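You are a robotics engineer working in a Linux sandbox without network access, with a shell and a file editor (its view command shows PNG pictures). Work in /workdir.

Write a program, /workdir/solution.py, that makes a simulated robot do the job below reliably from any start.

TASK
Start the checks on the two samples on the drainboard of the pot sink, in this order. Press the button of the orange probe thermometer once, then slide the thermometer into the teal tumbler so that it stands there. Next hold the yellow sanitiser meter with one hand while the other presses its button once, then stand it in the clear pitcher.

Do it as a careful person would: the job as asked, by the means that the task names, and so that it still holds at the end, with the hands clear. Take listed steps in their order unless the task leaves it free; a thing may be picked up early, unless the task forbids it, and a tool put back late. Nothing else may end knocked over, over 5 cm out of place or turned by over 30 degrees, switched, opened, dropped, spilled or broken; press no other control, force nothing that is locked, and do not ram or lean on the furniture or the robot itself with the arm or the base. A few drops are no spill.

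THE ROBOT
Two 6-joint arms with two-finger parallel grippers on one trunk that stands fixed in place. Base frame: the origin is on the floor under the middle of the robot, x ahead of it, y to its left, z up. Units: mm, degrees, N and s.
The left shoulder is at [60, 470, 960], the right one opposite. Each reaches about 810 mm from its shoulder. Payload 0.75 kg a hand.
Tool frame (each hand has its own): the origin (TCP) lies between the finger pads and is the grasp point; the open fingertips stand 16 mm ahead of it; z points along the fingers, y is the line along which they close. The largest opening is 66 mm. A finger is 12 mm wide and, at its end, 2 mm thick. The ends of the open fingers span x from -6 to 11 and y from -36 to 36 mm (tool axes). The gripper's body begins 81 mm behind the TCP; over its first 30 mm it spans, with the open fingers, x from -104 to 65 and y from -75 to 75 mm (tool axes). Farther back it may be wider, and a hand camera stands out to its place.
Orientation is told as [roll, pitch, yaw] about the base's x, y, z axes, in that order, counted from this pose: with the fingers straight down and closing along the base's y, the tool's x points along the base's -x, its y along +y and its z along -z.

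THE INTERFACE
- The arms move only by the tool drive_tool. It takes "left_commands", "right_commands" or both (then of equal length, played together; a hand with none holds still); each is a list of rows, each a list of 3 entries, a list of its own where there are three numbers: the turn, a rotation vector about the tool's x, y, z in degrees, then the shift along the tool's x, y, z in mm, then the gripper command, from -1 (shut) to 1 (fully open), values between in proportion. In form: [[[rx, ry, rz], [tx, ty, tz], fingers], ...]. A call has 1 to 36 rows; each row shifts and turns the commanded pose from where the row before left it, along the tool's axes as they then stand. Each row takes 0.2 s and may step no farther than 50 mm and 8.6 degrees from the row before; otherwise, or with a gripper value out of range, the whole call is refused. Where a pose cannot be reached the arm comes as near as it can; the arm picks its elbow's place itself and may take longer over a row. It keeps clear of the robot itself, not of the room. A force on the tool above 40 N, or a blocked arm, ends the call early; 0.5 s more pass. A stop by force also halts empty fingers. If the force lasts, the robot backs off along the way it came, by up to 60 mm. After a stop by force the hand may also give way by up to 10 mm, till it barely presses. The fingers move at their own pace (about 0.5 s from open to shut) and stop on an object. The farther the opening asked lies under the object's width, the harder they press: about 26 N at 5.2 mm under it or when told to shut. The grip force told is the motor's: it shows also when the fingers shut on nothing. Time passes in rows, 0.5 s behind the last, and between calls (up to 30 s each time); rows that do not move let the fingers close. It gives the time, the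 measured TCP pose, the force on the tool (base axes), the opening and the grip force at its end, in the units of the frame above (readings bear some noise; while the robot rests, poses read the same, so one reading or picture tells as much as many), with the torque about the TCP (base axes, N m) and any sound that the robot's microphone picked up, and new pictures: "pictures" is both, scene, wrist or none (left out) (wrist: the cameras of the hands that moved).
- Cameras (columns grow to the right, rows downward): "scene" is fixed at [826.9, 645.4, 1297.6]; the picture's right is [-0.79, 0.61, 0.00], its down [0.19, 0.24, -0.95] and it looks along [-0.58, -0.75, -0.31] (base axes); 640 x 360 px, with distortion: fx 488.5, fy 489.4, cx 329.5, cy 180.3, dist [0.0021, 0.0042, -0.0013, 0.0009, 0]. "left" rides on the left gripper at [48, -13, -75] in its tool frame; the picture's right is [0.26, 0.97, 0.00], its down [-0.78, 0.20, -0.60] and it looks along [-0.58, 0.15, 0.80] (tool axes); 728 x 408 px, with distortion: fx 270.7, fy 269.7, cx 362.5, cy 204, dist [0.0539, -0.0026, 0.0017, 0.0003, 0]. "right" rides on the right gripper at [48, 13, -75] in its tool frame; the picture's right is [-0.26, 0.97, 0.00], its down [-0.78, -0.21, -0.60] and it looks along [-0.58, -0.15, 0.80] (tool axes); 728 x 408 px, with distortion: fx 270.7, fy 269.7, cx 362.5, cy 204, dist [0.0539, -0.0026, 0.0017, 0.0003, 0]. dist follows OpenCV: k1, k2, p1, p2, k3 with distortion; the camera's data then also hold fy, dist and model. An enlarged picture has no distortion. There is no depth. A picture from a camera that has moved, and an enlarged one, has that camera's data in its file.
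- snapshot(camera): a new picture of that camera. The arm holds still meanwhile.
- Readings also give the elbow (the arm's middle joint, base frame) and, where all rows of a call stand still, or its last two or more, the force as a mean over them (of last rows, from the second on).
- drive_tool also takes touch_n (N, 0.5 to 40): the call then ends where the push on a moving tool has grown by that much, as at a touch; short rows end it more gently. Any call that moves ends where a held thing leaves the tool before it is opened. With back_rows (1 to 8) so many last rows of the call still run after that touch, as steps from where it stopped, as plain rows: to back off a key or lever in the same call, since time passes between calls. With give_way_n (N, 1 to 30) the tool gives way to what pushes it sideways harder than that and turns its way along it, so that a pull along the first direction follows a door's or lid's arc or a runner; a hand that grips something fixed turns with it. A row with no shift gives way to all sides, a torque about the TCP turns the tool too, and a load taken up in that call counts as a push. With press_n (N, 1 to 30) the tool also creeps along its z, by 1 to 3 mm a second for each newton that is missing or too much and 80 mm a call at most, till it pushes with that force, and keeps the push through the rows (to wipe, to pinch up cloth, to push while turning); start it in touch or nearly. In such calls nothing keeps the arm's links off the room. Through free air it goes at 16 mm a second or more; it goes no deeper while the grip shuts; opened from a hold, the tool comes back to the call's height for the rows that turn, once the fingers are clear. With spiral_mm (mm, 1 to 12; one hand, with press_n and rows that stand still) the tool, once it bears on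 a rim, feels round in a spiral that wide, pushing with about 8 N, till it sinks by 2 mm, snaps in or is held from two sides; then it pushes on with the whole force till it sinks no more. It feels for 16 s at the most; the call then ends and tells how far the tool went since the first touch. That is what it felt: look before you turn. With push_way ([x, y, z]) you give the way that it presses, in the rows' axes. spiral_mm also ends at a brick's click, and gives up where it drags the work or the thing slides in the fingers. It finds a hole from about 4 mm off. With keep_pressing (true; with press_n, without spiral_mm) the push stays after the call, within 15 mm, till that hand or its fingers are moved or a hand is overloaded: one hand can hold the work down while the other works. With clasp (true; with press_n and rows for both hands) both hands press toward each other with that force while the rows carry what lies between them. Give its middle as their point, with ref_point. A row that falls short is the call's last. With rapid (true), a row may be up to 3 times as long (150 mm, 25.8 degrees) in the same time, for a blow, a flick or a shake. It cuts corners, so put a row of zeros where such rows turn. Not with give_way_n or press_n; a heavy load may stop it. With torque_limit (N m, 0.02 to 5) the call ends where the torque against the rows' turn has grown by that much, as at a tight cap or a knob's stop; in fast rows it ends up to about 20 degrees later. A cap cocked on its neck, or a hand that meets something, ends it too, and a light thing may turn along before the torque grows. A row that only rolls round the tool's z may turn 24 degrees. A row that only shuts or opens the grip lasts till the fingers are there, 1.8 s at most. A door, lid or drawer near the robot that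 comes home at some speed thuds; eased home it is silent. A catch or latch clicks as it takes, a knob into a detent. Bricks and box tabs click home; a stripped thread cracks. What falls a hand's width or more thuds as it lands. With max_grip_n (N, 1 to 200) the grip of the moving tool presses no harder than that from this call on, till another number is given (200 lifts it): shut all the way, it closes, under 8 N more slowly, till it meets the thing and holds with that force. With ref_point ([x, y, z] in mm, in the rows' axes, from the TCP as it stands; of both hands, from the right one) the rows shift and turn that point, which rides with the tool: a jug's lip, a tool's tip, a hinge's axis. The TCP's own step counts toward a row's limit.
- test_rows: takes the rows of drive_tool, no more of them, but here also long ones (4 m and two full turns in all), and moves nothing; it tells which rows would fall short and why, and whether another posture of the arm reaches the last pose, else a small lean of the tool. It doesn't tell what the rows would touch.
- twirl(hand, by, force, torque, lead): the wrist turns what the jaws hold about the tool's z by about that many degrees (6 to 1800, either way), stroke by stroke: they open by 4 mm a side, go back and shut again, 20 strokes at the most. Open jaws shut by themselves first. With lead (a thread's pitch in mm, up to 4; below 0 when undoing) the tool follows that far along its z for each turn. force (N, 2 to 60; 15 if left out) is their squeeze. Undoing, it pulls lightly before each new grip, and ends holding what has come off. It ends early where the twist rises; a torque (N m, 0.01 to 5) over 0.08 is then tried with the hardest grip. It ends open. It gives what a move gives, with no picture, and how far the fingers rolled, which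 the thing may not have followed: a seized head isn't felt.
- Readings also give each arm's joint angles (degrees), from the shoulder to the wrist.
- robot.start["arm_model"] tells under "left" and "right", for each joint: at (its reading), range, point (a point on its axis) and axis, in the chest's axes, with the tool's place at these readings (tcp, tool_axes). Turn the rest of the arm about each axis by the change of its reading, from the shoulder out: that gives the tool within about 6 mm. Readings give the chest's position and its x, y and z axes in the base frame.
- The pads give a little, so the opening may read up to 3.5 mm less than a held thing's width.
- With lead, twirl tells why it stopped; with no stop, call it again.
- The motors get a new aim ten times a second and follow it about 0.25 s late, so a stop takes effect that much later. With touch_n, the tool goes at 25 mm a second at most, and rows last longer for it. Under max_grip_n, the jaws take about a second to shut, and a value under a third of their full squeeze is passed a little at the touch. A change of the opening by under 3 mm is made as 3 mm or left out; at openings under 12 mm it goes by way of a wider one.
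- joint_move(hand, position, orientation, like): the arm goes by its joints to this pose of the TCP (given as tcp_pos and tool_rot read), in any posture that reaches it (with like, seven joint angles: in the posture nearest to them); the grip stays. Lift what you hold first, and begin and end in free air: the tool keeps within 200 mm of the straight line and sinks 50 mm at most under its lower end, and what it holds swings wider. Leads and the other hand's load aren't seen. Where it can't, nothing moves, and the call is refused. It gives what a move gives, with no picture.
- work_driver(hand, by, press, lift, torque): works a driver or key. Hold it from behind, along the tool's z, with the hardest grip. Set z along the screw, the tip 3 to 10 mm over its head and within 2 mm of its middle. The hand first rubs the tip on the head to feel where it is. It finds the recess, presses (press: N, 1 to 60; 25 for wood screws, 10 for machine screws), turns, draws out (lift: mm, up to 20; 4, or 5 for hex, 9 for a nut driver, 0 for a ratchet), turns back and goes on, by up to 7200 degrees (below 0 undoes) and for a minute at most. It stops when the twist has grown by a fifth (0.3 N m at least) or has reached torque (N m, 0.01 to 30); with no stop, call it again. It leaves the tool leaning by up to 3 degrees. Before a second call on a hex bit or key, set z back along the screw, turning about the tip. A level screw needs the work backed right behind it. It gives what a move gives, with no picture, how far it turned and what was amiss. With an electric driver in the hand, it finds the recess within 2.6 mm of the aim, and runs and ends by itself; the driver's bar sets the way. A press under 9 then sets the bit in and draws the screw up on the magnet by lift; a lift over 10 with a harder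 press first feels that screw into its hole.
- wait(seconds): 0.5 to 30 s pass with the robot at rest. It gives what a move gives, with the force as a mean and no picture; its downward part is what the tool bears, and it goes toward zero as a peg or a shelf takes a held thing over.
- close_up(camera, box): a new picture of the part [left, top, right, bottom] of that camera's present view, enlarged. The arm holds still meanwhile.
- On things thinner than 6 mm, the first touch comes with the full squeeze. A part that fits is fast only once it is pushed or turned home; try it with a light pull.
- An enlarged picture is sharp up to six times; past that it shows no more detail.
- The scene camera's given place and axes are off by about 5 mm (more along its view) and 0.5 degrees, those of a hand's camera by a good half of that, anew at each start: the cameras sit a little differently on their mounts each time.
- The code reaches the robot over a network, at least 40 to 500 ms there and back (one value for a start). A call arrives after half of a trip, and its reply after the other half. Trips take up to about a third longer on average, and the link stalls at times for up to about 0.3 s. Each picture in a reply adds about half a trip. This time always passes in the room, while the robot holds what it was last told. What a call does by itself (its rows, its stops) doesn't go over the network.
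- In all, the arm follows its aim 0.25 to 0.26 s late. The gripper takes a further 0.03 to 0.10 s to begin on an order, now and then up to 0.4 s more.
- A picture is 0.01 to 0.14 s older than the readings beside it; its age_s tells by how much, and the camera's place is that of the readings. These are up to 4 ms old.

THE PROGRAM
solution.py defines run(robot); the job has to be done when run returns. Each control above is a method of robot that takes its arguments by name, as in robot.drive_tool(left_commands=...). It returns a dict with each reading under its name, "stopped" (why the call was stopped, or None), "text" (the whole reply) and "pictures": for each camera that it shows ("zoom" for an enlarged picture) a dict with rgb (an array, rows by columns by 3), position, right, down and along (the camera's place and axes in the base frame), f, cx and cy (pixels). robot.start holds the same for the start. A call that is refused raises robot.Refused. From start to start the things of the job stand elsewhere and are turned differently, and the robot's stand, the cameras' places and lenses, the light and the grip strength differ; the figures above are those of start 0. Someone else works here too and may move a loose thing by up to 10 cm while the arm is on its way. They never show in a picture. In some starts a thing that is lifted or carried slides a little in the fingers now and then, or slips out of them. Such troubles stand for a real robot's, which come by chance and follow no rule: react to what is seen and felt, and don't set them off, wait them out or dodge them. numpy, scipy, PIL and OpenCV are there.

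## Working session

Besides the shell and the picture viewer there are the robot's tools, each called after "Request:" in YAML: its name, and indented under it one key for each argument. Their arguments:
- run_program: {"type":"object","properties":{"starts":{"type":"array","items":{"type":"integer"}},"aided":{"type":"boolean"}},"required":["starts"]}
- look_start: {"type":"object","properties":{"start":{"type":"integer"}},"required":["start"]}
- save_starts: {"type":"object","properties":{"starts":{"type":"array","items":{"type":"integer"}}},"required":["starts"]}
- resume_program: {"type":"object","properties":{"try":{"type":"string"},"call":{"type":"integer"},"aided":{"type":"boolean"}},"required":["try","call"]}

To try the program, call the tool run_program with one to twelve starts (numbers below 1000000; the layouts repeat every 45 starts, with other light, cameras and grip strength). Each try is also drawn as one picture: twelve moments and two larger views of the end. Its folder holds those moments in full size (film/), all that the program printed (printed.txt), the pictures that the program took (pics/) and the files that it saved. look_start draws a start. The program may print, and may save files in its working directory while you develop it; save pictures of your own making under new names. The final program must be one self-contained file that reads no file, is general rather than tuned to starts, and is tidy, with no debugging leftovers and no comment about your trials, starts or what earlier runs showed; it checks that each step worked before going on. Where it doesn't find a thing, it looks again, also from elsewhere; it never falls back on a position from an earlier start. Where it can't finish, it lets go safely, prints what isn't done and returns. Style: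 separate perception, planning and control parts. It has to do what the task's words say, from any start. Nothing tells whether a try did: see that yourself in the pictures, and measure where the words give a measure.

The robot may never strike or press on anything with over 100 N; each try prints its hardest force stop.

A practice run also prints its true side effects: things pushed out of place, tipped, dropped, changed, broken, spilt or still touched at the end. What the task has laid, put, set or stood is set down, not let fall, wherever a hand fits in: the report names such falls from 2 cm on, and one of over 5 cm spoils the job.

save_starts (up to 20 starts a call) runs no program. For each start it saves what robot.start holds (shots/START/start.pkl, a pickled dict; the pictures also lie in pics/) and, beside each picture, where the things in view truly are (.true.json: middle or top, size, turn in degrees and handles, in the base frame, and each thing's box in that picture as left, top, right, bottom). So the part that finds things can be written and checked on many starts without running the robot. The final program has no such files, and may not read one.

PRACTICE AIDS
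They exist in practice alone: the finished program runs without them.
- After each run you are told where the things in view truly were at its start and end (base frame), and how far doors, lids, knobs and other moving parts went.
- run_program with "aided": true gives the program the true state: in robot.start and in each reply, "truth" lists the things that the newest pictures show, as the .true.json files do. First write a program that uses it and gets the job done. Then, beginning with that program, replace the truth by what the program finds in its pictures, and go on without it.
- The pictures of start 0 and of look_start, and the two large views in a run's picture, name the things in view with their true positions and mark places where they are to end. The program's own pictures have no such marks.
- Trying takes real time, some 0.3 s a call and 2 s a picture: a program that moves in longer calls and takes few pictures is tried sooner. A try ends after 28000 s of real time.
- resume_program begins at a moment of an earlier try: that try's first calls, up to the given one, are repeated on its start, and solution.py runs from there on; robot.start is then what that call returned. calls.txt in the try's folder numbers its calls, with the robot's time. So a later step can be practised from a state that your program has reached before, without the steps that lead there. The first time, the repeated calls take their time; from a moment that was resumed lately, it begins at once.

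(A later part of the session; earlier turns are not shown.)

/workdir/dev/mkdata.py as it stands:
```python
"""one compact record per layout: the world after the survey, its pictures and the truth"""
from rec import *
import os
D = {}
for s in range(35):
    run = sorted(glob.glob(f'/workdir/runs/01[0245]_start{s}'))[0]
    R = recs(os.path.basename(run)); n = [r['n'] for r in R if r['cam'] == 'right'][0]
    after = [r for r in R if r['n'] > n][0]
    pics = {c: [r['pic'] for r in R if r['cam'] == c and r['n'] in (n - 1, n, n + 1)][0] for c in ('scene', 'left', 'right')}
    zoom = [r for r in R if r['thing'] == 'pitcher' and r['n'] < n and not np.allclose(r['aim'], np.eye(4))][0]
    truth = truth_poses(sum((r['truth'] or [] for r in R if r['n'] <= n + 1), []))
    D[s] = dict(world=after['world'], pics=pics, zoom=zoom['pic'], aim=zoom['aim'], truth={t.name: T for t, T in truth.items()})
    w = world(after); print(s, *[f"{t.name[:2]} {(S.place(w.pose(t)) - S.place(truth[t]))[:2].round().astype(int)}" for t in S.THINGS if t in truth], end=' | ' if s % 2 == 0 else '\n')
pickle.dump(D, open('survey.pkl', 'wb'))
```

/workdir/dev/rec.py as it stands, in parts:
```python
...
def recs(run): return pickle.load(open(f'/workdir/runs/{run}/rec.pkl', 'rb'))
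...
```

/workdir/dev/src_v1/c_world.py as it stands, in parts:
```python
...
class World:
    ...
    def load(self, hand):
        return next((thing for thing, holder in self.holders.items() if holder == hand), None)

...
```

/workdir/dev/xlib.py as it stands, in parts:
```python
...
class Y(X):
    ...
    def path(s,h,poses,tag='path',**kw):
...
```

```bash
cd /workdir/dev; python3 - <<'E'
from rec import *
import os
for s in range(35):
    run = sorted(glob.glob(f'/workdir/runs/01[0245]_start{s}'))[0]
    R = recs(os.path.basename(run)); n = [r['n'] for r in R if r['cam'] == 'right'][0]
    z=[r for r in R if r['thing'] == 'pitcher' and r['n'] < n and not np.allclose(r['aim'], np.eye(4))]
    if not z: print(s, run); os.system(f'head -60 {run}/dev.txt | cut -c1-170')
E
```

```text
[0 0] survey
[1 1]   drive l 3 [ 259.3  117.2 1134.9] q [ 61   8  65   0 102  60] F 20 w 66.0   
[2 3]   drive r 3 [ 300.6 -278.1 1120.1] q [ 39 -12  92   0  95  38] F 14 w 66.0   
[3 3]   see scene tumbler True  (q0.90 d[ 0  0  4 -1  0  0] ok) (q0.90 d[ 0  0  4 -1  0  0] ok) err [1.9 0.3]
[3 3]   see scene thermometer True  (q0.83 d[ 0  0 -5  0  0  0] ok) (q0.83 d[ 0  0 -5  0  0  0] ok) err [-0.2 -9.4 -0. ] [-0.7 -8.8  0. ]
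[3 3]   see scene meter True  (q0.68 d[ 0  0 -2 -2  1  0] ok) (q0.68 d[ 0  0 -2 -2  1  0] ok) err [-3.1 -7.  -0. ] [-3.6 -6.7  0. ]
[3 3]   see scene pitcher True  (q0.71 d[ 0  0  5  5 -3  0] ok) (q0.71 d[ 0  0  5  5 -3  0] ok) err [2.5 1.6] yaw 0.0 handle 318.0 (12) n23
[3 3] park left
[3 3] travel left
[4 9]   drive l 23 [ 287.5  353.3 1213.7] q [ 14 -27  89  16  97 -36] F 14 w 66.0   
[4 9] park right
[4 9] travel right
[5 14]   drive r 18 [ 287.9 -351.  1212.2] q [ 16 -27  89  16  97 -35] F 7 w 66.0   
[5 14] locate
[6 14]   see scene tumbler True  (q0.86 d[ 6  5  5 -1  0  0] ok) err [-0.8 -2.2]
[6 14]   see scene thermometer True  (q0.83 d[ 8  0 -3  0  0  0] ok) err [ -0.9 -10.5  -0. ] [-1.4 -9.9  0. ]
[6 14]   see scene meter True  (q0.61 d[-1  3 -2 -3  1  2] ok) err [-2.9 -6.7 -0. ] [-3.5 -6.4  0. ]
[6 14]   see scene pitcher True  (q0.68 d[ 4 12  4  6 -2  0] ok) err [2.5 1.6] yaw 0.0 handle 318.0 (12) n23
[7 14]   see scene tumbler True  (q0.89 d[ 3  3  3 -2  2  0] ok) err [ 0.4 -1.1]
[8 14]   see scene thermometer True  (q0.75 d[ 3  0 -2  0  0  0] ok) err [-0.2 -9.2  0. ] [-0.3 -8.7 -0. ]
[9 14]   see scene meter True  (q0.54 d[ 1 -3  0 -1  1  1] ok) err [-2.2 -5.3 -0. ] [-1.8 -4.3  0. ]
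[10 14]   see scene pitcher True  (q0.55 d[11 22 13  1 -1  0] ok) err [ 1.4 -0.8] yaw 0.0 handle 318.0 (18) n2
[11 14]   see left tumbler True  (q0.90 d[  1 -11  12  -2  -2   0] ok) err [-1.5 -1.5]
[11 14]   see left thermometer True  (q0.80 d[18 -9 -2 -1  1 -1] ok) err [-0.7 -8.1 -0. ] [-0.8 -7.6 -0. ]
[11 14]   see left meter True  (q0.81 d[-15   7 -19   6  -2  -2] ok) err [-2.7 -3.2 -0.1] [-2.9 -2.6  0. ]
[11 14]   see left pitcher False  err [-0.   0.4] yaw 0.0
[12 14]   see right tumbler False  err [-0.8  0. ]
[12 14]   see right thermometer True  (q0.69 d[-23   7   0  -2   2  -1] ok) err [ 0.7 -4.9  0. ] [ 0.8 -4.5  0. ]
[12 14]   see right meter False  err [-0.5 -1.6 -0.1] [-0.6 -1.   0. ]
[12 14]   see right pitcher True  (q0.72 d[-7 -9  7  1 -1  0] ok) err [-1.2 -2.1] yaw 0.0 handle 318.0 (5) n18
[12 14] locate
[13 14]   see scene tumbler True  (q0.88 d[ 5  5  4 -1  0  0] ok) err [-0.8 -0. ]
[13 14]   see scene thermometer True  (q0.83 d[ 8  1 -3  0  0  0] ok) err [-1.3 -7.   0. ] [-1.1 -6.7  0. ]
[13 14]   see scene meter True  (q0.61 d[-1  3 -1 -3  1  2] ok) err [-2.6 -3.3 -0.1] [-2.8 -2.7  0. ]
[13 14]   see scene pitcher True  (q0.68 d[ 8 18 10  1  1  0] ok) err [-1.2 -2.1] yaw 0.0 handle 318.0 (5) n18
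[13 14] press thermometer tumbler
[13 14]   choose right 2.3 tip[33.9 -3.2 24.5] b27 s26 w-64 A
[13 14]   choose right 2.3 tip[33.9 -3.2 24.5] b27 s26 w-64 A
[13 14] park left
[14 21]   drive r 2 [ 286.5 -351.8 1214.5] q [ 15 -27  89  16  97 -35] F 7 w 0.0   
[14 21] travel right
[15 27]   drive r 25 [ 563.  -248.4 1036.7] q [13 38 42 31 95 40] F 26 w 0.0   
[16 27]   see right thermometer True  (q0.91 d[-6 -2 -1 -3  1 -1] ok) err [ 0.3 -6.7  0. ] [ 0.5 -6.3  0. ]
[16 27]   settled 7.6 [-4.  -5.8 -1.7  0.6 -1.  -0.5]
[17 29]   drive r 6 [ 560.7 -236.2  975. ] q [14 39 54 32 86 36] F 10 w 0.0   
[18 30]   drive r 1 [ 560.4 -237.1  973.9] q [14 39 54 32 86 36] F 5 w 0.0   
[19 31]   drive r 1 [ 563.4 -238.8  983.2] q [14 38 54 32 85 36] F 7 w 0.0   
[19 31]   settled 3.5 [-2.9 -1.2  1.4 -0.  -0.2  0.1]
[20 31]   see right thermometer True  (q0.95 d[ 0 -1  0  0  0  0] ok) err [-0.1 -6.1  0. ] [ 0.3 -5.9  0. ]
[21 33]   drive r 4 [ 555.1 -219.1  955.3] q [16 38 59 32 80 34] F 8 w 0.0   
[21 33]   settled 1.7 [ 1.6 -0.7  0.3 -0.1 -0.  -0.2]
[22 34]   drive r 1 [ 557.9 -218.6  948.6] q [16 38 59 32 78 34] F 6 w 0.0   
[23 35]   drive r 1 [ 554.8 -220.   941.2] q [16 39 60 32 78 34] F 8 w 0.0 click  
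[24 36]   drive r 2 [ 554.2 -220.1  954.5] q [16 38 58 32 81 36] F 10 w 0.0   
[24 36]   pushed True
[25 39]   drive r 10 [ 562.4 -243.4 1038.3] q [13 39 41 32 95 41] F 28 w 0.0   
[25 39] stand thermometer tumbler
[25 39] pick_up thermometer
[25 39]   choose right 4.8 tip[-42.    0.   -3.5] b30 s0 w0 A
[25 39] park left
[0 0] survey
[1 1]   drive r 4 [ 269.8  -68.5 1141.9] q [ 62  21  45   0 110  62] F 31 w 66.1   
[2 1]   see scene tumbler True  (q0.86 d[ 0  0  3  1 -2  0] ok) (q0.86 d[ 0  0  3  1 -2  0] ok) err [-4.3 -7.5]
[2 1]   see scene thermometer True  (q0.86 d[ 0  0 -5 -3  0  0] ok) (q0.86 d[ 0  0 -5 -3  0  0] ok) err [ -9.3 -11.6  -0. ] [ -8.9 -10.8   0. ]
[2 1]   see scene meter True  (q0.83 d[ 0  0 -7  2  0  0] ok) (q0.83 d[ 0  0 -7  2  0  0] ok) err [-12.1 -14.8  -0. ] [-12.3 -14.4  -0. ]
[2 1]   see scene pitcher True  (q0.73 d[ 0  0  1  3 -4  0] ok) (q0.73 d[ 0  0  1  3 -4  0] ok) err [-4.  -7.4] yaw 9.0 handle 42.0 (0) n27
[2 1] park left
[2 1] travel left
[3 7]   drive l 20 [ 288.6  351.7 1211. ] q [ 15 -26  89  16  97 -35] F 17 w 66.1   
[3 7] park right
[3 7] travel right
[4 12]   drive r 23 [ 286.1 -354.5 1214.5] q [ 14 -28  90  17  97 -36] F 16 w 66.1   
[4 12] locate
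[5 12]   see scene tumbler True  (q0.87 d[ 7  4  6  1 -1  0] ok) err [ -9.6 -10.6]
[5 12]   see scene thermometer True  (q0.88 d[-1  1 -1 -2  0  0] ok) err [-11.  -13.1  -0. ] [-10.6 -12.3   0. ]
[5 12]   see scene meter True  (q0.83 d[ 6 -5 -5  2  0  0] ok) err [-12.3 -15.   -0. ] [-12.5 -14.5  -0. ]
[5 12]   see scene pitcher True  (q0.74 d[ 5  7  8 -1 -3  0] ok) err [-4.  -7.4] yaw 9.0 handle 42.0 (0) n27
[6 12]   see scene tumbler True  (q0.93 d[ 4  2  5 -1  2  0] ok) err [ -8.8 -10.1]
[7 12]   see scene thermometer True  (q0.63 d[ 1 -1  0 -2  0  0] ok) err [-10.4 -11.9  -0. ] [ -9.9 -11.1   0. ]
[8 12]   see scene meter True  (q0.52 d[ 4 -4 -4  1 -1  0] ok) err [-12.7 -14.2   0. ] [-13.  -13.7  -0. ]
[9 12]   see scene pitcher True  (q0.70 d[ 8 18 15  0  1  0] ok) err [ -9.  -10.2] yaw 9.0 handle 78.0 (1) n21
[10 12]   see left tumbler True  (q0.82 d[18 14  5  0 -2  0] ok) err [-10.4 -10.3]
[10 12]   see left thermometer True  (q0.86 d[ -7   3 -11   3   0  -2] ok) err [ -7.3 -10.3  -0. ] [-7.  -9.6  0. ]
[10 12]   see left meter True  (q0.80 d[ 4  2 -1 -2 -1  0] ok) err [ -7.9 -10.6  -0. ] [ -8.  -10.1  -0. ]
[10 12]   see left pitcher False  err [-4.9 -7.3] yaw 9.0
[11 12]   see right tumbler False  err [-5.7 -7.7]
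[11 12]   see right thermometer True  (q0.77 d[ 13 -38  27   0  -1  -2] ok) err [-5.7 -8.6 -0. ] [-5.6 -8.   0. ]
[11 12]   see right meter False  err [-6.7 -9.4 -0. ] [-6.9 -8.9 -0. ]
[11 12]   see right pitcher True  (q0.83 d[ 0  1 -2  1 -2  0] ok) err [-4.3 -7. ] yaw 9.0 handle 78.0 (1) n19
[12 12]   see scene tumbler True  (q0.82 d[ 7  3  6  0 -1  0] ok) err [-4.9 -7.2]
[12 12]   see scene thermometer True  (q0.89 d[-2  4 -3 -2  1  1] ok) err [-6.4 -9.3 -0. ] [-6.3 -8.6  0. ]
[12 12]   see scene meter True  (q0.80 d[ 6 -4 -4  2  0  0] ok) err [ -7.8 -10.5  -0. ] [ -7.9 -10.1  -0. ]
[12 12]   see scene pitcher True  (q0.76 d[ 8  7  5  0 -4  0] ok) err [-4.3 -7.2] yaw 9.0 handle 78.0 (1) n19
[12 12] cpu 3
[0 0] survey
[1 1]   drive l 4 [ 272.7   61.3 1144.6] q [ 62  24  40   0 112  62] F 33 w 66.0   
[2 3]   drive r 3 [ 275.5 -216.6 1124. ] q [50 -7 86  0 96 49] F 18 w 66.0   
[3 3]   see scene tumbler True  (q0.91 d[ 0  0 -3  1  1  0] ok) (q0.91 d[ 0  0 -3  1  1  0] ok) err [  0.2 -10.6]
[3 3]   see scene thermometer True  (q0.89 d[ 0  0 -9 -3  1  0] ok) (q0.89 d[ 0  0 -9 -3  1  0] ok) err [-6.4  7.1 -0. ] [-6.6  5.5  0. ]
[3 3]   see scene meter True  (q0.87 d[ 0  0 -5 -3  0  0] ok) (q0.87 d[ 0  0 -5 -3  0  0] ok) err [-8.6  9.6 -0. ] [-8.5  8.9 -0. ]
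[3 3]   see scene pitcher True  (q0.83 d[ 0  0 11  0  0  0] ok) (q0.83 d[ 0  0 11  0  0  0] ok) err [-7.   6.5] yaw 0.0 handle 330.0 (0) n27
[3 3] park left
[3 3] travel left
[4 8]   drive l 23 [ 285.8  354.4 1213.8] q [ 14 -27  90  17  97 -35] F 17 w 66.0   
[4 8] park right
[4 8] travel right
[5 13]   drive r 20 [ 287.2 -351.7 1211.1] q [ 15 -27  90  16  97 -35] F 16 w 66.0   
[5 13] locate
[6 13]   see scene tumbler True  (q0.90 d[ 3 -5  4  2  1  0] ok) err [-6.5  4.3]
[6 13]   see scene thermometer True  (q0.89 d[-3  7 -5 -3  1  1] ok) err [-7.3  9.3 -0. ] [-7.5  7.6  0. ]
[6 13]   see scene meter True  (q0.88 d[-1  8 -4 -3  1  1] ok) err [-8.2  9.  -0. ] [-8.   8.3 -0. ]
[6 13]   see scene pitcher True  (q0.81 d[ 15 -13  11  -2  -1   0] ok) err [-7.   6.5] yaw 0.0 handle 330.0 (0) n27
[7 13]   see scene tumbler True  (q0.91 d[0 2 0 1 1 0] ok) err [-6.3  4.7]
[8 13]   see scene thermometer True  (q0.57 d[ 0  2 -2 -2  0  0] ok) err [-6.8  9.9 -0. ] [-7.1  8.9  0. ]
[9 13]   see scene meter True  (q0.48 d[ 1 -2  0 -1  0  1] ok) err [-8.  11.1 -0. ] [-7.6  9.7  0. ]
[10 13]   see scene pitcher True  (q0.73 d[ 16 -14  12  -1   0   0] ok) err [-6.6  7.3] yaw 0.0 handle 330.0 (0) n22
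[11 13]   see left tumbler True  (q0.88 d[17 -3  1  1  0  0] ok) err [-5.3  7.7]
[11 13]   see left thermometer True  (q0.83 d[ 14 -16 -15   6   1   0] ok) err [-4.7  6.2 -0. ] [-5.   5.3  0. ]
[11 13]   see left meter True  (q0.80 d[ 1 -7 -6  5  1  3] ok) err [-4.5  4.8  0. ] [-3.9  3.1  0. ]
[11 13]   see left pitcher False  err [-3.5  2.4] yaw 0.0
[12 13]   see right tumbler True  (q0.93 d[-21 -23  -8   0  -2   0] ok) err [-5.9  2.1]
[12 13]   see right thermometer True  (q0.78 d[ 28  14 -15  -1  -2   0] ok) err [-3.9  4.7 -0. ] [-4.2  3.9  0. ]
[12 13]   see right meter True  (q0.67 d[ 8  6 -8 -4  0  0] ok) err [-4.9  5.3 -0. ] [-4.3  3.5  0. ]
[12 13]   see right pitcher True  (q0.86 d[4 1 0 0 2 0] ok) err [-1.1  1.7] yaw 0.0 handle 174.0 (-1) n13
[12 13] locate
[13 13]   see scene tumbler True  (q0.90 d[ 4 -8  4  3  2  0] ok) err [-4.3  4. ]
[13 13]   see scene thermometer True  (q0.89 d[-4  8 -5 -3  1  2] ok) err [-2.9  5.1 -0. ] [-3.1  4.4  0. ]
[13 13]   see scene meter True  (q0.88 d[-1  9 -3 -4  0  1] ok) err [-4.   5.4 -0. ] [-3.4  3.7 -0. ]
[13 13]   see scene pitcher True  (q0.82 d[ 12 -10  10  -1   0   0] ok) err [-1.1  1.7] yaw 0.0 handle 174.0 (-1) n13
[13 13] press thermometer tumbler
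[13 13]   choose right 1.0 tip[36.1  1.6 23.8] b-29 s29 w60 B
[13 13]   choose right 1.0 tip[36.1  1.6 23.8] b-29 s29 w60 B
[13 13] park left
[14 18]   drive r 2 [ 286.9 -352.4 1210.8] q [ 15 -27  90  16  97 -35] F 8 w 0.0   
[14 18] travel right
[15 26]   drive r 36 [ 604.1 -205.1 1037.2] q [ 28  33  51  -5  68 101] F 28 w 0.0   
[16 27]   drive r 3 [ 611.5 -198.1 1027.5] q [ 28  35  49  -6  67 106] F 32 w 0.0   
[17 27]   see right thermometer True  (q0.97 d[  4 -10   2   0   1   0] ok) err [-0.3  5.8 -0. ] [-0.6  5.4  0. ]
[18 28]   drive r 2 [ 617.3 -210.9 1028.5] q [ 26  36  47  -4  69 105] F 32 w 0.0   
[18 28]   settled 5.8 [-2.2 -2.6  4.7  0.8  0.2  0. ]
[19 30]   drive r 6 [ 621.7 -210.   975.7] q [ 26  36  56  -6  59 106] F 10 w 0.0   
[20 31]   drive r 1 [ 620.7 -206.6  974.6] q [ 27  36  57  -6  59 106] F 11 w 0.0   
[21 31]   drive r 1 [ 620.7 -208.2  974.3] q [ 26  36  57  -5  59 106] F 6 w 0.0   
[22 32]   drive r 1 [ 621.1 -209.4  976. ] q [ 26  36  57  -5  59 106] F 12 w 0.0   
[22 32]   settled 5.6 [-1.7 -3.1  4.1  0.7 -0.1  0. ]
[23 32]   see right thermometer True  (q0.97 d[1 0 0 0 1 0] ok) err [ 0.5  6.1 -0. ] [0.3 5.6 0. ]
[24 34]   drive r 4 [ 638.9 -202.   946.6] q [ 26  42  52  -6  58 106] F 28 w 0.0   
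[25 35]   drive r 1 [ 639.7 -198.9  951.8] q [ 26  42  51  -5  58 106] F 9 w 0.0   
[26 35]   drive r 1 [ 637.6 -203.4  945.6] q [ 26  42  52  -6  58 106] F 23 w 0.0   
[27 36]   drive r 1 [ 638.5 -201.7  947.7] q [ 26  42  52  -5  58 106] F 14 w 0.0   
[27 36]   settled 2.4 [ 0.4 -1.5  1.8  0.3  0.1  0.1]
[28 37]   drive r 1 [ 638.5 -201.8  941.5] q [ 26  42  54  -5  56 106] F 27 w 0.0   
[29 38]   drive r 1 [ 638.8 -202.8  939.3] q [ 26  42  54  -6  56 106] F 9 w 0.0   
[30 38]   drive r 1 [ 639.6 -200.8  938.9] q [ 26  42  54  -5  56 106] F 6 w 0.0   
[0 0] survey
[1 1]   drive l 3 [ 281.4  206.8 1126.1] q [50 -5 84  0 96 50] F 16 w 66.0   
[2 3]   drive r 4 [ 269.8  -71.1 1143. ] q [ 62  20  46   0 109  62] F 28 w 66.0   
[3 3]   see scene tumbler True  (q0.84 d[0 0 8 0 1 0] ok) (q0.84 d[0 0 8 0 1 0] ok) err [-1.8 -4.2]
[3 3]   see scene thermometer True  (q0.85 d[ 0  0 -4 -4 -1  0] ok) (q0.85 d[ 0  0 -4 -4 -1  0] ok) err [ 0.1 -2.6  0. ] [-0.8 -2.4 -0. ]
[3 3]   see scene meter True  (q0.80 d[ 0  0 -2  1  1  0] ok) (q0.80 d[ 0  0 -2  1  1  0] ok) err [-7.6 -5.2 -0. ] [-6.9 -4.2  0. ]
[3 3]   see scene pitcher True  (q0.91 d[ 0  0 15  1  0  0] ok) (q0.91 d[ 0  0 15  1  0  0] ok) err [-1.1 -7.3] yaw 34.0 handle 138.0 (1) n27
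[3 3] park left
[3 3] travel left
[4 8]   drive l 20 [ 284.6  353.  1211.8] q [ 15 -27  90  16  98 -35] F 15 w 66.0   
[4 8] park right
[4 8] travel right
[5 13]   drive r 23 [ 287.8 -354.9 1214.1] q [ 14 -27  89  16  97 -36] F 15 w 66.0   
[5 13] locate
[6 13]   see scene tumbler True  (q0.90 d[ 16 -11  10   0   1   0] ok) err [-5.7 -2.2]
[6 13]   see scene thermometer True  (q0.82 d[ 1  2 -2 -4 -1 -1] ok) err [ 0.3 -3.   0. ] [-0.6 -2.8 -0. ]
[6 13]   see scene meter True  (q0.72 d[1 0 1 3 0 0] ok) err [-6.7 -5.4 -0. ] [-6.  -4.4  0. ]
[6 13]   see scene pitcher True  (q0.94 d[14 -1 13  3  1  0] ok)  handle 138.0 (1) n27
[7 13]   see scene tumbler True  (q0.90 d[13 -7  6  0  1  0] ok) err [ 0.7 -4.9]
[8 13]   see scene thermometer True  (q0.59 d[ 0 -3  1 -1  0  0] ok) err [ 2.6 -4.4  0. ] [ 1.8 -4.3 -0. ]
[9 13]   see scene meter True  (q0.55 d[ 3  3  1  1 -1  0] ok) err [-4.1 -5.1  0. ] [-3.4 -4.2 -0. ]
[10 13]   see scene pitcher True  (q0.81 d[20 -2 17  0 -1  0] ok)  handle 138.0 (1) n21
[11 13]   see left tumbler True  (q0.91 d[ 9 -3  5  0 -2  0] ok) err [ 0.1 -4.8]
[11 13]   see left thermometer True  (q0.93 d[-5  3  3  7  0  0] ok) err [ 4.6 -3.4  0. ] [ 3.6 -3.2 -0. ]
[11 13]   see left meter True  (q0.69 d[ 29  -9 -20   1  -3   2] ok) err [-1.2 -3.1  0. ] [-0.6 -2.2 -0. ]
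[11 13]   see left pitcher True  (q0.90 d[-8  9  4  0  0  0] ok)  handle 138.0 (1) n7
[12 13]   see right tumbler True  (q0.96 d[  8 -28   0   0  -2   0] ok) err [ 2.  -2.5]
[12 13]   see right thermometer True  (q0.81 d[ 23  -1 -12   0   1  -1] ok) err [ 5.9 -2.2 -0. ] [ 4.6 -1.9 -0. ]
[12 13]   see right meter True  (q0.79 d[ -6  18 -10  -9   1   0] ok) err [2.6 0.3 0.1] [3.3 1.4 0. ]
[12 13]   see right pitcher True  (q0.61 d[13  5 -7 -3  6  0] ok)  handle 336.0 (-4) n4
[12 13] locate
[13 13]   see scene tumbler True  (q0.92 d[ 9 -7  7  0  1  0] ok) err [5.5 1.7]
[13 13]   see scene thermometer True  (q0.81 d[ 1  5 -3 -4 -1  0] ok) err [8.  0.7 0. ] [ 6.6  1.2 -0. ]
[13 13]   see scene meter True  (q0.70 d[-9 -6 -6  3  1  0] ok) err [2.5 0.5 0. ] [3.3 1.6 0. ]
[13 13]   see scene pitcher True  (q0.91 d[12 -1 11  2  0  0] ok)  handle 336.0 (-4) n4
[13 13] press thermometer tumbler
[13 13]   choose left 1.2 tip[34.6 -3.3 26.1] b14 s-13 w77 B
[13 13]   choose left 1.2 tip[34.6 -3.3 26.1] b14 s-13 w77 B
< truncated lines 193-1507 >
...] q [ 14 -27  89  16  97 -35] F 15 w 66.1   
[4 8] park right
[4 8] travel right
[5 13]   drive r 20 [ 288.8 -352.  1209.7] q [ 15 -26  90  16  97 -35] F 13 w 66.1   
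[5 13] locate
[6 13]   see scene tumbler True  (q0.92 d[1 2 2 0 0 0] ok) err [ 7.7 -5.5]
[6 13]   see scene thermometer True  (q0.84 d[ 22  -4 -14  -1  -1   0] ok) err [ 6.9 -6.7 -0. ] [ 6.5 -6.6 -0. ]
[6 13]   see scene meter True  (q0.77 d[ 0  0  0  2  1 -1] ok) err [ 6.5 -8.1 -0. ] [ 5.9 -7.9 -0. ]
[6 13]   see scene pitcher True  (q0.68 d[ 5 11  5  1  0  0] ok) err [ 8.3 -3.5] yaw 0.0 handle 330.0 (16) n5
[7 13]   see scene tumbler True  (q0.93 d[ 0  1  2 -2  2  0] ok) err [ 7.7 -5.2]
[8 13]   see scene thermometer True  (q0.63 d[ 5 -1 -4  0  0  0] ok) err [ 7.3 -7.1 -0. ] [ 6.9 -7.  -0. ]
[9 13]   see scene meter False  err [ 5.8 -9.9 -0. ] [ 5.1 -9.7 -0. ]
[10 13]   see scene pitcher True  (q0.54 d[ 7 15  8  0  0  0] ok) err [ 8.3 -5.6] yaw 0.0 handle 330.0 (29) n3
[11 13]   see left tumbler True  (q0.91 d[-14  -7   5  -2   1   0] ok) err [ 5.9 -5.8]
[11 13]   see left thermometer True  (q0.80 d[ 1  3  3 -2  0  2] ok) err [ 5.1 -5.5 -0. ] [ 4.7 -5.4 -0. ]
[11 13]   see left meter False  err [ 3.1 -7.8 -0. ] [ 2.6 -7.5 -0. ]
[11 13]   see left pitcher False  err [ 5.3 -4.2] yaw 0.0
[12 13]   see right tumbler False  err [ 4.7 -4.3]
[12 13]   see right thermometer True  (q0.81 d[-25  11  26   1   2  -2] ok) err [ 5.9 -3.3  0. ] [ 5.8 -3.3 -0. ]
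[12 13]   see right meter True  (q0.82 d[ -8   2 -11   0   0  -1] ok) err [ 1.6 -5.1 -0. ] [ 2.2 -4.8 -0. ]
[12 13]   see right pitcher True  (q0.71 d[-7 -6  6  4  2  0] ok) err [ 1.  -5.1] yaw 0.0 handle 330.0 (20) n3
[13 13]   see scene tumbler True  (q0.91 d[3 3 3 0 0 0] ok) err [ 3.3 -2.8]
[13 13]   see scene thermometer True  (q0.83 d[ 19  -4 -11   0  -1   0] ok) err [ 2.9 -4.8  0. ] [ 2.9 -4.8 -0. ]
[13 13]   see scene meter True  (q0.76 d[ 3 -2 -2  2  0  0] ok) err [ 0.3 -7.2 -0. ] [ 0.7 -6.9 -0. ]
[13 13]   see scene pitcher True  (q0.65 d[2 6 1 0 2 0] ok) err [ 1.  -5.9] yaw 0.0 handle 330.0 (35) n2
[13 13] cpu 3
[0 0] survey
[1 1]   drive l 3 [ 287.1  197.6 1126.8] q [50 -3 81  0 97 50] F 18 w 66.0   
[2 3]   drive r 3 [ 265.   -96.1 1139.5] q [ 61  13  57   0 105  61] F 24 w 66.0   
[3 3]   see scene tumbler True  (q0.90 d[ 0  0  8 -1  1  0] ok) (q0.90 d[ 0  0  8 -1  1  0] ok) err [ 3.2 -5.4]
[3 3]   see scene thermometer True  (q0.84 d[ 0  0 -7  1  0  0] ok) (q0.84 d[ 0  0 -7  1  0  0] ok) err [ 3.8 -7.9 -0. ] [ 4.  -8.4 -0. ]
[3 3]   see scene meter True  (q0.77 d[ 0  0 -7  1 -1  0] ok) (q0.77 d[ 0  0 -7  1 -1  0] ok) err [ -0.9 -13.3   0. ] [ -2.  -13.1  -0. ]
[3 3]   see scene pitcher True  (q0.79 d[ 0  0 10 -1  2  0] ok) (q0.79 d[ 0  0 10 -1  2  0] ok) err [  0.8 -11.7] yaw -2.0 handle 336.0 (21) n5
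[3 3] park left
[3 3] travel left
[4 8]   drive l 20 [ 288.   351.4 1212.5] q [ 15 -27  90  16  97 -35] F 17 w 66.0   
[4 8] park right
[4 8] travel right
[5 13]   drive r 23 [ 288.4 -352.6 1212.9] q [ 14 -27  89  17  97 -35] F 14 w 66.0   
[5 13] locate
[6 13]   see scene tumbler True  (q0.90 d[ 2  9  9 -1  1  0] ok) err [ 2.8 -7.5]
[6 13]   see scene thermometer True  (q0.85 d[-7  0 -5  1  0  0] ok) err [ 3.6 -8.2 -0. ] [ 3.9 -8.7 -0. ]
[6 13]   see scene meter True  (q0.77 d[ 4 -1 -2  2 -1  0] ok) err [ -0.4 -12.4   0. ] [ -1.5 -12.2  -0. ]
[6 13]   see scene pitcher True  (q0.84 d[ 7 22 12  0  3  0] ok) err [  0.8 -11.7] yaw -2.0 handle 336.0 (21) n5
[7 13]   see scene tumbler True  (q0.93 d[ 1  6  6 -2  1  0] ok) err [ 2.9 -6. ]
[8 13]   see scene thermometer True  (q0.78 d[-4  0 -4  0  0  0] ok) err [ 4.3 -7.7 -0. ] [ 4.6 -8.2 -0. ]
[9 13]   see scene meter True  (q0.71 d[-4  1  1  0  0  0] ok) err [ 2.  -9.2  0. ] [ 0.9 -9.  -0. ]
[10 13]   see scene pitcher True  (q0.61 d[10 30 14  1  0  0] ok) err [ 3.3 -7. ] yaw -2.0 handle 336.0 (42) n4
[11 13]   see left tumbler True  (q0.93 d[ 7 -1  5  2  0  0] ok) err [ 4.  -7.2]
[11 13]   see left thermometer True  (q0.77 d[-4  5  3  0 -3  0] ok) err [ 4.4 -6.6 -0. ] [ 4.6 -7.1 -0. ]
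[11 13]   see left meter True  (q0.80 d[  8   6 -13   2  -2   0] ok) err [ 1.5 -8.3  0. ] [ 0.4 -8.1 -0.1]
[11 13]   see left pitcher False  err [ 2.3 -6.7] yaw -2.0
[12 13]   see right tumbler True  (q0.93 d[-7 -7  7  2 -3  0] ok) err [ 2.5 -7. ]
[12 13]   see right thermometer True  (q0.79 d[ 19 -11 -11   0   1  -1] ok) err [ 3.9 -3.6  0. ] [ 4.  -4.1  0. ]
[12 13]   see right meter False  err [ 2.  -5.3  0. ] [ 0.9 -5.1 -0. ]
[12 13]   see right pitcher True  (q0.81 d[ 0 -2  2  3  0  0] ok) err [ 2.9 -3.5] yaw -2.0 handle 348.0 (33) n1
[13 13]   see scene tumbler True  (q0.89 d[ 3  8  8 -1  1  0] ok) err [ 3.2 -4.1]
[13 13]   see scene thermometer True  (q0.85 d[-9  0 -6  1  0  0] ok) err [ 4.  -4.2  0. ] [ 4.1 -4.7  0. ]
[13 13]   see scene meter True  (q0.77 d[16 -3 -9  2 -1  0] ok) err [ 1.8 -6.   0. ] [ 0.7 -5.8 -0.1]
[13 13]   see scene pitcher True  (q0.84 d[ 5 16 10  0  2  0] ok) err [ 2.9 -3.6] yaw -2.0 handle 348.0 (50) n1
[13 13] cpu 3
[0 0] survey
[1 1]   drive l 3 [ 313.2  261.8 1123.4] q [39 -8 88  0 96 39] F 15 w 65.9   
[2 3]   drive r 3 [ 256.  -121.3 1169.8] q [ 60  10  56   0 109  60] F 22 w 65.9   
[3 3]   see scene tumbler True  (q0.76 d[ 0  0  2 -1  1  0] ok) (q0.76 d[ 0  0  2 -1  1  0] ok) err [-11.7  -3.4]
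[3 3]   see scene thermometer True  (q0.82 d[ 0  0 -9 -1  0  0] ok) (q0.82 d[ 0  0 -9 -1  0  0] ok) err [-15.3 -12.   -0. ] [-15.1 -12.8  -0. ]
[3 3]   see scene meter True  (q0.62 d[ 0  0 -7  1 -1  0] ok) (q0.62 d[ 0  0 -7  1 -1  0] ok) err [-18.5 -13.4   0. ] [-17.7 -13.9  -0. ]
[3 3]   see scene pitcher True  (q0.77 d[ 0  0 -5  6 -2  0] ok) (q0.77 d[ 0  0 -5  6 -2  0] ok) err [-15.6  -2.1] yaw 176.0 handle 288.0 (3) n27
[3 3] park left
[3 3] travel left
[4 8]   drive l 18 [ 287.2  351.9 1211.3] q [ 15 -27  89  16  97 -35] F 13 w 65.9   
[4 8] park right
[4 8] travel right
[5 14]   drive r 23 [ 286.9 -354.  1212.5] q [ 14 -27  90  17  97 -36] F 13 w 65.9   
[5 14] locate
[6 14]   see scene tumbler True  (q0.76 d[ 3  6  5 -1  1  0] ok) err [-13.6  -7.9]
[6 14]   see scene thermometer True  (q0.83 d[ 6  7 -5 -2 -1  0] ok) err [-16.3 -15.    0. ] [-16.1 -15.9  -0. ]
[6 14]   see scene meter True  (q0.63 d[17 -6 -9  2 -1  0] ok) err [-18.8 -14.2   0. ] [-18.  -14.7  -0. ]
[6 14]   see scene pitcher True  (q0.76 d[ -8 -26 -12   5  -2   0] ok) err [-15.6  -2.1] yaw 176.0 handle 288.0 (3) n27
[7 14]   see scene tumbler True  (q0.73 d[ 4 10  7 -1  1  0] ok) err [-12.1  -4.6]
[8 14]   see scene thermometer True  (q0.81 d[ 7  8 -7 -1 -2 -2] ok) err [-15.  -15.4   0. ] [-13.7 -18.4  -0.1]
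[9 14]   see scene meter True  (q0.55 d[ 0  0 -1  0 -1  0] ok) err [-16.3 -13.2   0. ] [-15.9 -13.7  -0.1]
[10 14]   see scene pitcher True  (q0.47 d[-5 -5  2  0  1  0] ok) err [-17.6  -8.3] yaw 176.0 handle 288.0 (7) n22
[11 14]   see left tumbler True  (q0.85 d[16  8  4  0 -2  0] ok) err [-10.   -5.8]
[11 14]   see left thermometer True  (q0.88 d[-1 -2 -8 -3 -2 -1] ok) err [-10.1 -14.9   0. ] [ -9.1 -17.4  -0.1]
[11 14]   see left meter True  (q0.77 d[ 1  1 -1 -2 -2 -1] ok) err [-11. -13.   0.] [-10.7 -13.6  -0.1]
[11 14]   see left pitcher False  err [-11.9  -7.8] yaw 176.0
[12 14]   see right tumbler False  err [-7.4 -7.6]
[12 14]   see right thermometer False  err [ -9.5 -13.9   0. ] [ -8.4 -16.4  -0.1]
[12 14]   see right meter False  err [-11. -13.   0.] [-10.7 -13.6  -0.1]
[12 14]   see right pitcher True  (q0.79 d[ 2 16  8  4 -1  0] ok) err [-11.4  -7.1] yaw 176.0 handle 48.0 (6) n10
[13 14]   see scene tumbler True  (q0.75 d[ 3  4  5 -1  1  0] ok) err [-7.  -7.2]
[13 14]   see scene thermometer True  (q0.83 d[13 14 -9 -1 -1  0] ok) err [ -9.1 -14.3   0. ] [ -8.1 -16.6  -0.1]
[13 14]   see scene meter True  (q0.64 d[10 -4 -5  3 -1  0] ok) err [-10.9 -13.6   0. ] [-10.5 -14.1  -0.1]
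[13 14]   see scene pitcher True  (q0.71 d[ 6 10  3  5 -3  0] ok) err [-10.5  -7. ] yaw 176.0 handle 48.0 (6) n11
[13 14] cpu 3
[0 0] survey
[1 1]   drive l 3 [ 278.7  215.9 1123.7] q [49 -7 86  0 96 49] F 18 w 66.1   
[2 2]   drive r 3 [ 260.5 -107.2 1136.8] q [ 61  10  62   0 103  61] F 22 w 66.1   
[3 2]   see scene tumbler True  (q0.82 d[ 0  0  3 -3  2  0] ok) (q0.82 d[ 0  0  3 -3  2  0] ok) err [-2.7  1.4]
[3 2]   see scene thermometer True  (q0.84 d[ 0  0 -8  0  0  0] ok) (q0.84 d[ 0  0 -8  0  0  0] ok) err [-6.9 -6.  -0. ] [-7.4 -6.  -0. ]
[3 2]   see scene meter True  (q0.63 d[ 0  0  0 -2  0  0] ok) (q0.63 d[ 0  0  0 -2  0  0] ok) err [-8.3 -4.4 -0. ] [-8.7 -3.7  0. ]
[3 2]   see scene pitcher True  (q0.65 d[0 0 7 0 0 0] ok) (q0.65 d[0 0 7 0 0 0] ok) err [-9.8 -7.8] yaw -57.0 handle 276.0 (1) n26
[3 2] park left
[3 2] travel left
[4 8]   drive l 20 [ 288.6  352.3 1210.4] q [ 15 -26  90  16  97 -35] F 13 w 66.1   
[4 8] park right
[4 8] travel right
[5 13]   drive r 23 [ 289.2 -353.1 1213. ] q [ 14 -27  89  16  97 -36] F 16 w 66.1   
[5 13] locate
[6 13]   see scene tumbler True  (q0.80 d[ 5  4  4 -3  2  0] ok) err [-7.  -2.3]
[6 13]   see scene thermometer True  (q0.85 d[-11   2  -6   0   1   0] ok) err [-7.  -5.3 -0. ] [-7.5 -5.3 -0. ]
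[6 13]   see scene meter True  (q0.61 d[-2  2 -1 -2  0  1] ok) err [-7.9 -3.9 -0. ] [-8.3 -3.1  0. ]
[6 13]   see scene pitcher True  (q0.68 d[5 9 4 0 0 0] ok) err [-9.8 -7.8] yaw -57.0 handle 276.0 (1) n26
[7 13]   see scene tumbler True  (q0.78 d[ 4  4  2 -1  1  0] ok) err [-5.3 -0.3]
[8 13]   see scene thermometer True  (q0.58 d[-2  0 -2  0  0  0] ok) err [-6.4 -4.5 -0. ] [-6.8 -4.6  0. ]
[9 13]   see scene meter True  (q0.51 d[ 1  0  0 -1  0  0] ok) err [-8.2 -3.2 -0. ] [-8.1 -2.4  0. ]
[10 13]   see scene pitcher True  (q0.62 d[12 20  7 -1  0  0] ok) err [-8.4 -5.9] yaw -57.0 handle 276.0 (4) n22
[11 13]   see left tumbler True  (q0.87 d[ 0 12 -6  1 -1  0] ok) err [-7.7 -0.7]
[11 13]   see left thermometer True  (q0.84 d[-21   3  -9   2  -2  -2] ok) err [-4.4 -4.5 -0. ] [-4.7 -4.6 -0. ]
[11 13]   see left meter True  (q0.73 d[-5 -3 -6  4  0 -1] ok) err [-4.6 -2.2 -0. ] [-5.  -1.5  0. ]
[11 13]   see left pitcher False  err [-5.2 -5.4] yaw -57.0
[12 13]   see right tumbler False  err [-2.9 -0.1]
[12 13]   see right thermometer True  (q0.72 d[-20 -32 -27   4   4  -5] ok) err [-3.  -2.8 -0. ] [-3.5 -2.8  0. ]
[12 13]   see right meter True  (q0.69 d[ 17 -10 -14   2   1  -1] ok) err [-2.9  0.4 -0. ] [-3.3  1.1 -0. ]
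[12 13]   see right pitcher True  (q0.79 d[-4  0  6  3  1  0] ok) err [-4.2  1. ] yaw -57.0 handle 84.0 (0) n19
[13 13]   see scene tumbler True  (q0.80 d[ 0  0  2 -3  2  0] ok) err [-2.2  3.3]
[13 13]   see scene thermometer True  (q0.84 d[-14   3  -7   0   1   0] ok) err [-3.3 -0.7 -0. ] [-3.8 -0.7  0. ]
[13 13]   see scene meter True  (q0.59 d[ 1 -1  1 -2  0  0] ok) err [-3.9  1.2 -0. ] [-4.4  2.  -0. ]
[13 13]   see scene pitcher True  (q0.72 d[5 9 4 2 0 0] ok) err [-4.2  0.6] yaw -57.0 handle 84.0 (0) n18
[13 13] cpu 3
[0 0] survey
[1 1]   drive l 3 [ 265.8  724.3 1108.1] q [-51  -8  90   0  94 -51] F 16 w 66.0   
[2 2]   drive r 3 [ 260.1 -112.4 1166.1] q [ 61  11  54   0 109  61] F 21 w 66.0   
[3 2]   see scene tumbler True  (q0.83 d[ 0  0 13 -2  9  0] ok) (q0.83 d[ 0  0 13 -2  9  0] ok) err [-23.4 -15.2]
[3 2]   see scene thermometer True  (q0.85 d[  0   0 -12   0  -1   0] ok) (q0.85 d[  0   0 -12   0  -1   0] ok) err [ -6.1 -11.1   0. ] [ -6. -11.  -0.]
[3 2]   see scene meter True  (q0.83 d[  0   0 -12   0  -1   0] ok) (q0.83 d[  0   0 -12   0  -1   0] ok) err [ -5.4 -13.2   0. ] [ -5.2 -13.   -0. ]
[3 2]   see scene pitcher True  (q0.72 d[  0   0 -14   0   0   0] ok) (q0.72 d[  0   0 -14   0   0   0] ok) err [ -5.2 -13.2] yaw 0.0 handle 0.0 (15) n2
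[3 2] park left
[3 2] travel left
[4 9]   drive l 26 [ 285.6  348.1 1212. ] q [ 17 -27  90  15  97 -34] F 8 w 66.0   
[4 9] park right
[4 9] travel right
[5 14]   drive r 23 [ 288.2 -353.2 1211.7] q [ 14 -27  90  16  97 -36] F 15 w 66.0   
[5 14] locate
[6 14]   see scene tumbler True  (q0.68 d[22  5 18 -1  0  0] NO) (q0.84 d[ 0  0 12  3  9  0] ok) (q0.84 d[ 0  0 12  3  9  0] ok) err [-21.2  -8.3]
[6 14]   see scene thermometer True  (q0.85 d[ -2  -1 -13  -1  -1   0] ok) err [ -3.3 -12.1   0. ] [ -3.2 -12.   -0. ]
[6 14]   see scene meter True  (q0.83 d[ -1  -3 -15   0  -2   0] ok) err [ -2.5 -14.    0. ] [ -2.2 -13.8  -0. ]
[6 14]   see scene pitcher True  (q0.79 d[ -3  -5 -15   2   1   0] ok) err [ -2.1 -13.7] yaw 0.0 handle 0.0 (15) n2
[7 14]   see scene tumbler True  (q0.72 d[21 -6  7 -1  0  0] NO) (q0.72 d[0 0 7 0 1 0] ok) (q0.72 d[0 0 7 0 1 0] ok) err [ -1.7 -13. ]
[8 14]   see scene thermometer True  (q0.95 d[ 0 -1 -9 -1  1  0] ok) err [ -2.1 -10.5  -0. ] [ -1.6 -10.5   0. ]
[9 14]   see scene meter True  (q0.97 d[ 0  0 -7  0  0  0] ok) err [ -1.5 -13.1  -0. ] [ -1.2 -12.9   0. ]
[10 14]   see scene pitcher True  (q0.59 d[-2 -7 -9  0 -1  0] ok) err [ -2.5 -16.6] yaw 0.0 handle 0.0 (27) n1
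[11 14]   see left tumbler True  (q0.88 d[-15   7   3  -2   3   0] ok) err [-4.3 -8.8]
[11 14]   see left thermometer True  (q0.84 d[ 3 -5 -9  3  1  1] ok) err [-1.5 -8.1 -0. ] [-0.9 -8.2  0. ]
[11 14]   see left meter True  (q0.81 d[ 4 -7 -2  2 -1  1] ok) err [ 0.4 -6.1  0. ] [ 0.6 -5.9  0. ]
[11 14]   see left pitcher False  err [-0.8 -9. ] yaw 0.0
[12 14]   see right tumbler False  err [-0.2 -5. ]
[12 14]   see right thermometer True  (q0.67 d[ -7 -10 -43   3   4  -2] ok) err [ 0.7 -3.8 -0. ] [ 0.9 -3.7 -0. ]
[12 14]   see right meter True  (q0.59 d[  8  27 -17  -5  -4  -5] ok) err [ 0.9 -1.3  0. ] [ 1.2 -0.9 -0. ]
[12 14]   see right pitcher True  (q0.84 d[ 1 -1  3  1 -2  0] ok) err [ 0.8 -2.9] yaw 0.0 handle 0.0 (37) n1
[13 14]   see scene tumbler True  (q0.68 d[ 6 -2 27  0  0  0] ok) err [1.1 0. ]
[13 14]   see scene thermometer True  (q0.85 d[ -2   0 -11  -1  -1   0] ok) err [ 1.1  0.5 -0. ] [ 1.3  0.6 -0. ]
[13 14]   see scene meter True  (q0.83 d[ -2  -4 -13   0  -2   0] ok) err [ 1.3 -0.7  0. ] [ 1.6 -0.2 -0. ]
[13 14]   see scene pitcher True  (q0.73 d[ 0  2 -2  1  0  0] ok) err [ 0.9 -2.6] yaw 0.0 handle 0.0 (42) n1
[13 14] cpu 3
0 /workdir/runs/010_start0
1 /workdir/runs/014_start1
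2 /workdir/runs/010_start2
3 /workdir/runs/010_start3
4 /workdir/runs/010_start4
5 /workdir/runs/010_start5
6 /workdir/runs/010_start6
7 /workdir/runs/012_start7
8 /workdir/runs/012_start8
9 /workdir/runs/012_start9
10 /workdir/runs/012_start10
11 /workdir/runs/012_start11
12 /workdir/runs/012_start12
13 /workdir/runs/012_start13
14 /workdir/runs/012_start14
15 /workdir/runs/012_start15
16 /workdir/runs/012_start16
17 /workdir/runs/012_start17
18 /workdir/runs/012_start18
19 /workdir/runs/014_start19
20 /workdir/runs/014_start20
21 /workdir/runs/014_start21
22 /workdir/runs/014_start22
23 /workdir/runs/014_start23
24 /workdir/runs/014_start24
25 /workdir/runs/014_start25
26 /workdir/runs/014_start26
27 /workdir/runs/015_start27
28 /workdir/runs/015_start28
29 /workdir/runs/015_start29
30 /workdir/runs/015_start30
31 /workdir/runs/015_start31
32 /workdir/runs/015_start32
33 /workdir/runs/015_start33
34 /workdir/runs/015_start34
```

```bash
cd /workdir/dev; sed -i "s/    zoom = .*/    zoom = [r for r in R if r['thing'] == 'pitcher' and r['n'] == n - 2][0]; assert 'dist' not in zoom['pic'] or not any(zoom['pic']['dist']); assert abs(zoom['aim'] - np.eye(4)).max() < 1e-6/" mkdata.py; python3 mkdata.py 2>&1 | tail -20 | cut -c1-200; python3 -c "
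import pickle; D=pickle.load(open('survey.pkl','rb')); z=D[0]['zoom']; print({k:(v if k!='rgb' else v.shape) for k,v in z.items()})"
```

```text
0 tu [-1  0] th [-1 -7] me [-3 -3] pi [-1 -2] | 1 tu [-5 -7] th [-6 -9] me [ -7 -10] pi [-4 -7]
2 tu [-4  4] th [-3  5] me [-4  5] pi [-1  2] | 3 tu [5 2] th [7 1] me [3 1] pi [ 6 -2]
4 tu [1 1] th [ 2 -1] me [-1  0] pi [0 3] | 5 tu [ 1 -9] th [  2 -10] me [  0 -12] pi [ 3 -9]
6 tu [ 2 -1] th [ 3 -2] me [ 2 -3] pi [ 2 -2] | 7 tu [ 4 -1] th [ 5 -2] me [ 4 -1] pi [ 2 -4]
8 tu [ 3 -1] th [ 3 -6] me [ 2 -6] pi [ 1 -4] | 9 tu [-2 -4] th [-1 -4] me [-3 -2] pi [-1 -2]
10 tu [  2 -11] th [  2 -13] me [  1 -12] pi [  1 -14] | 11 tu [1 4] th [0 1] me [-1  2] pi [-4  1]
12 tu [6 2] th [7 0] me [4 2] pi [4 0] | 13 tu [ 2 -4] th [ 4 -7] me [ 2 -8] pi [  3 -10]
14 tu [7 0] th [ 6 -2] me [ 5 -1] pi [ 6 -4] | 15 tu [-2  1] th [1 0] me [-1  1] pi [ 0 -4]
16 tu [ 4 -1] th [ 3 -3] me [ 3 -2] pi [ 3 -3] | 17 tu [ 6 -9] th [ 7 -8] me [  9 -12] pi [ 11 -10]
18 tu [5 3] th [8 2] me [6 1] pi [ 5 -3] | 19 tu [-6 -1] th [-7 -4] me [-8 -3] pi [-8 -5]
20 tu [ 5 -1] th [ 7 -1] me [ 5 -3] pi [ 5 -7] | 21 tu [0 2] th [0 1] me [-1  1] pi [-1  2]
22 tu [ 4 -1] th [ 5 -1] me [ 5 -4] pi [8 0] | 23 tu [  5 -11] th [  6 -21] me [  4 -16] pi [  3 -14]
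24 tu [1 0] th [ 3 -2] me [ 1 -1] pi [ 4 -6] | 25 tu [14  1] th [11  4] me [  2 -10] pi [  1 -10]
26 tu [5 1] th [8 1] me [ 7 -3] pi [ 9 -2] | 27 tu [ 2 -1] th [ 3 -2] me [ 1 -3] pi [4 1]
28 tu [6 1] th [6 0] me [ 3 -1] pi [ 4 -4] | 29 tu [ 1 -6] th [ 3 -5] me [ 2 -5] pi [ 3 -5]
30 tu [ 3 -3] th [ 3 -4] me [ 1 -6] pi [ 1 -5] | 31 tu [ 3 -4] th [ 4 -4] me [ 2 -6] pi [ 3 -3]
32 tu [-7 -7] th [ -9 -14] me [-10 -13] pi [-11  -7] | 33 tu [-2  3] th [-4  0] me [-4  2] pi [-4  1]
34 tu [1 0] th [1 1] me [2 0] pi [ 1 -3] | 
{'position': array([ 826.9,  645.4, 1297.6]), 'right': array([-0.7934,  0.6088,  0.    ]), 'down': array([ 0.1878,  0.2448, -0.9512]), 'along': array([-0.5791, -0.7547, -0.3085]), 'f': 1460.6, 'cx': 586.4, 'cy': 170.7, 'age_s': 0.066, 'rgb': (358, 640, 3)}
```

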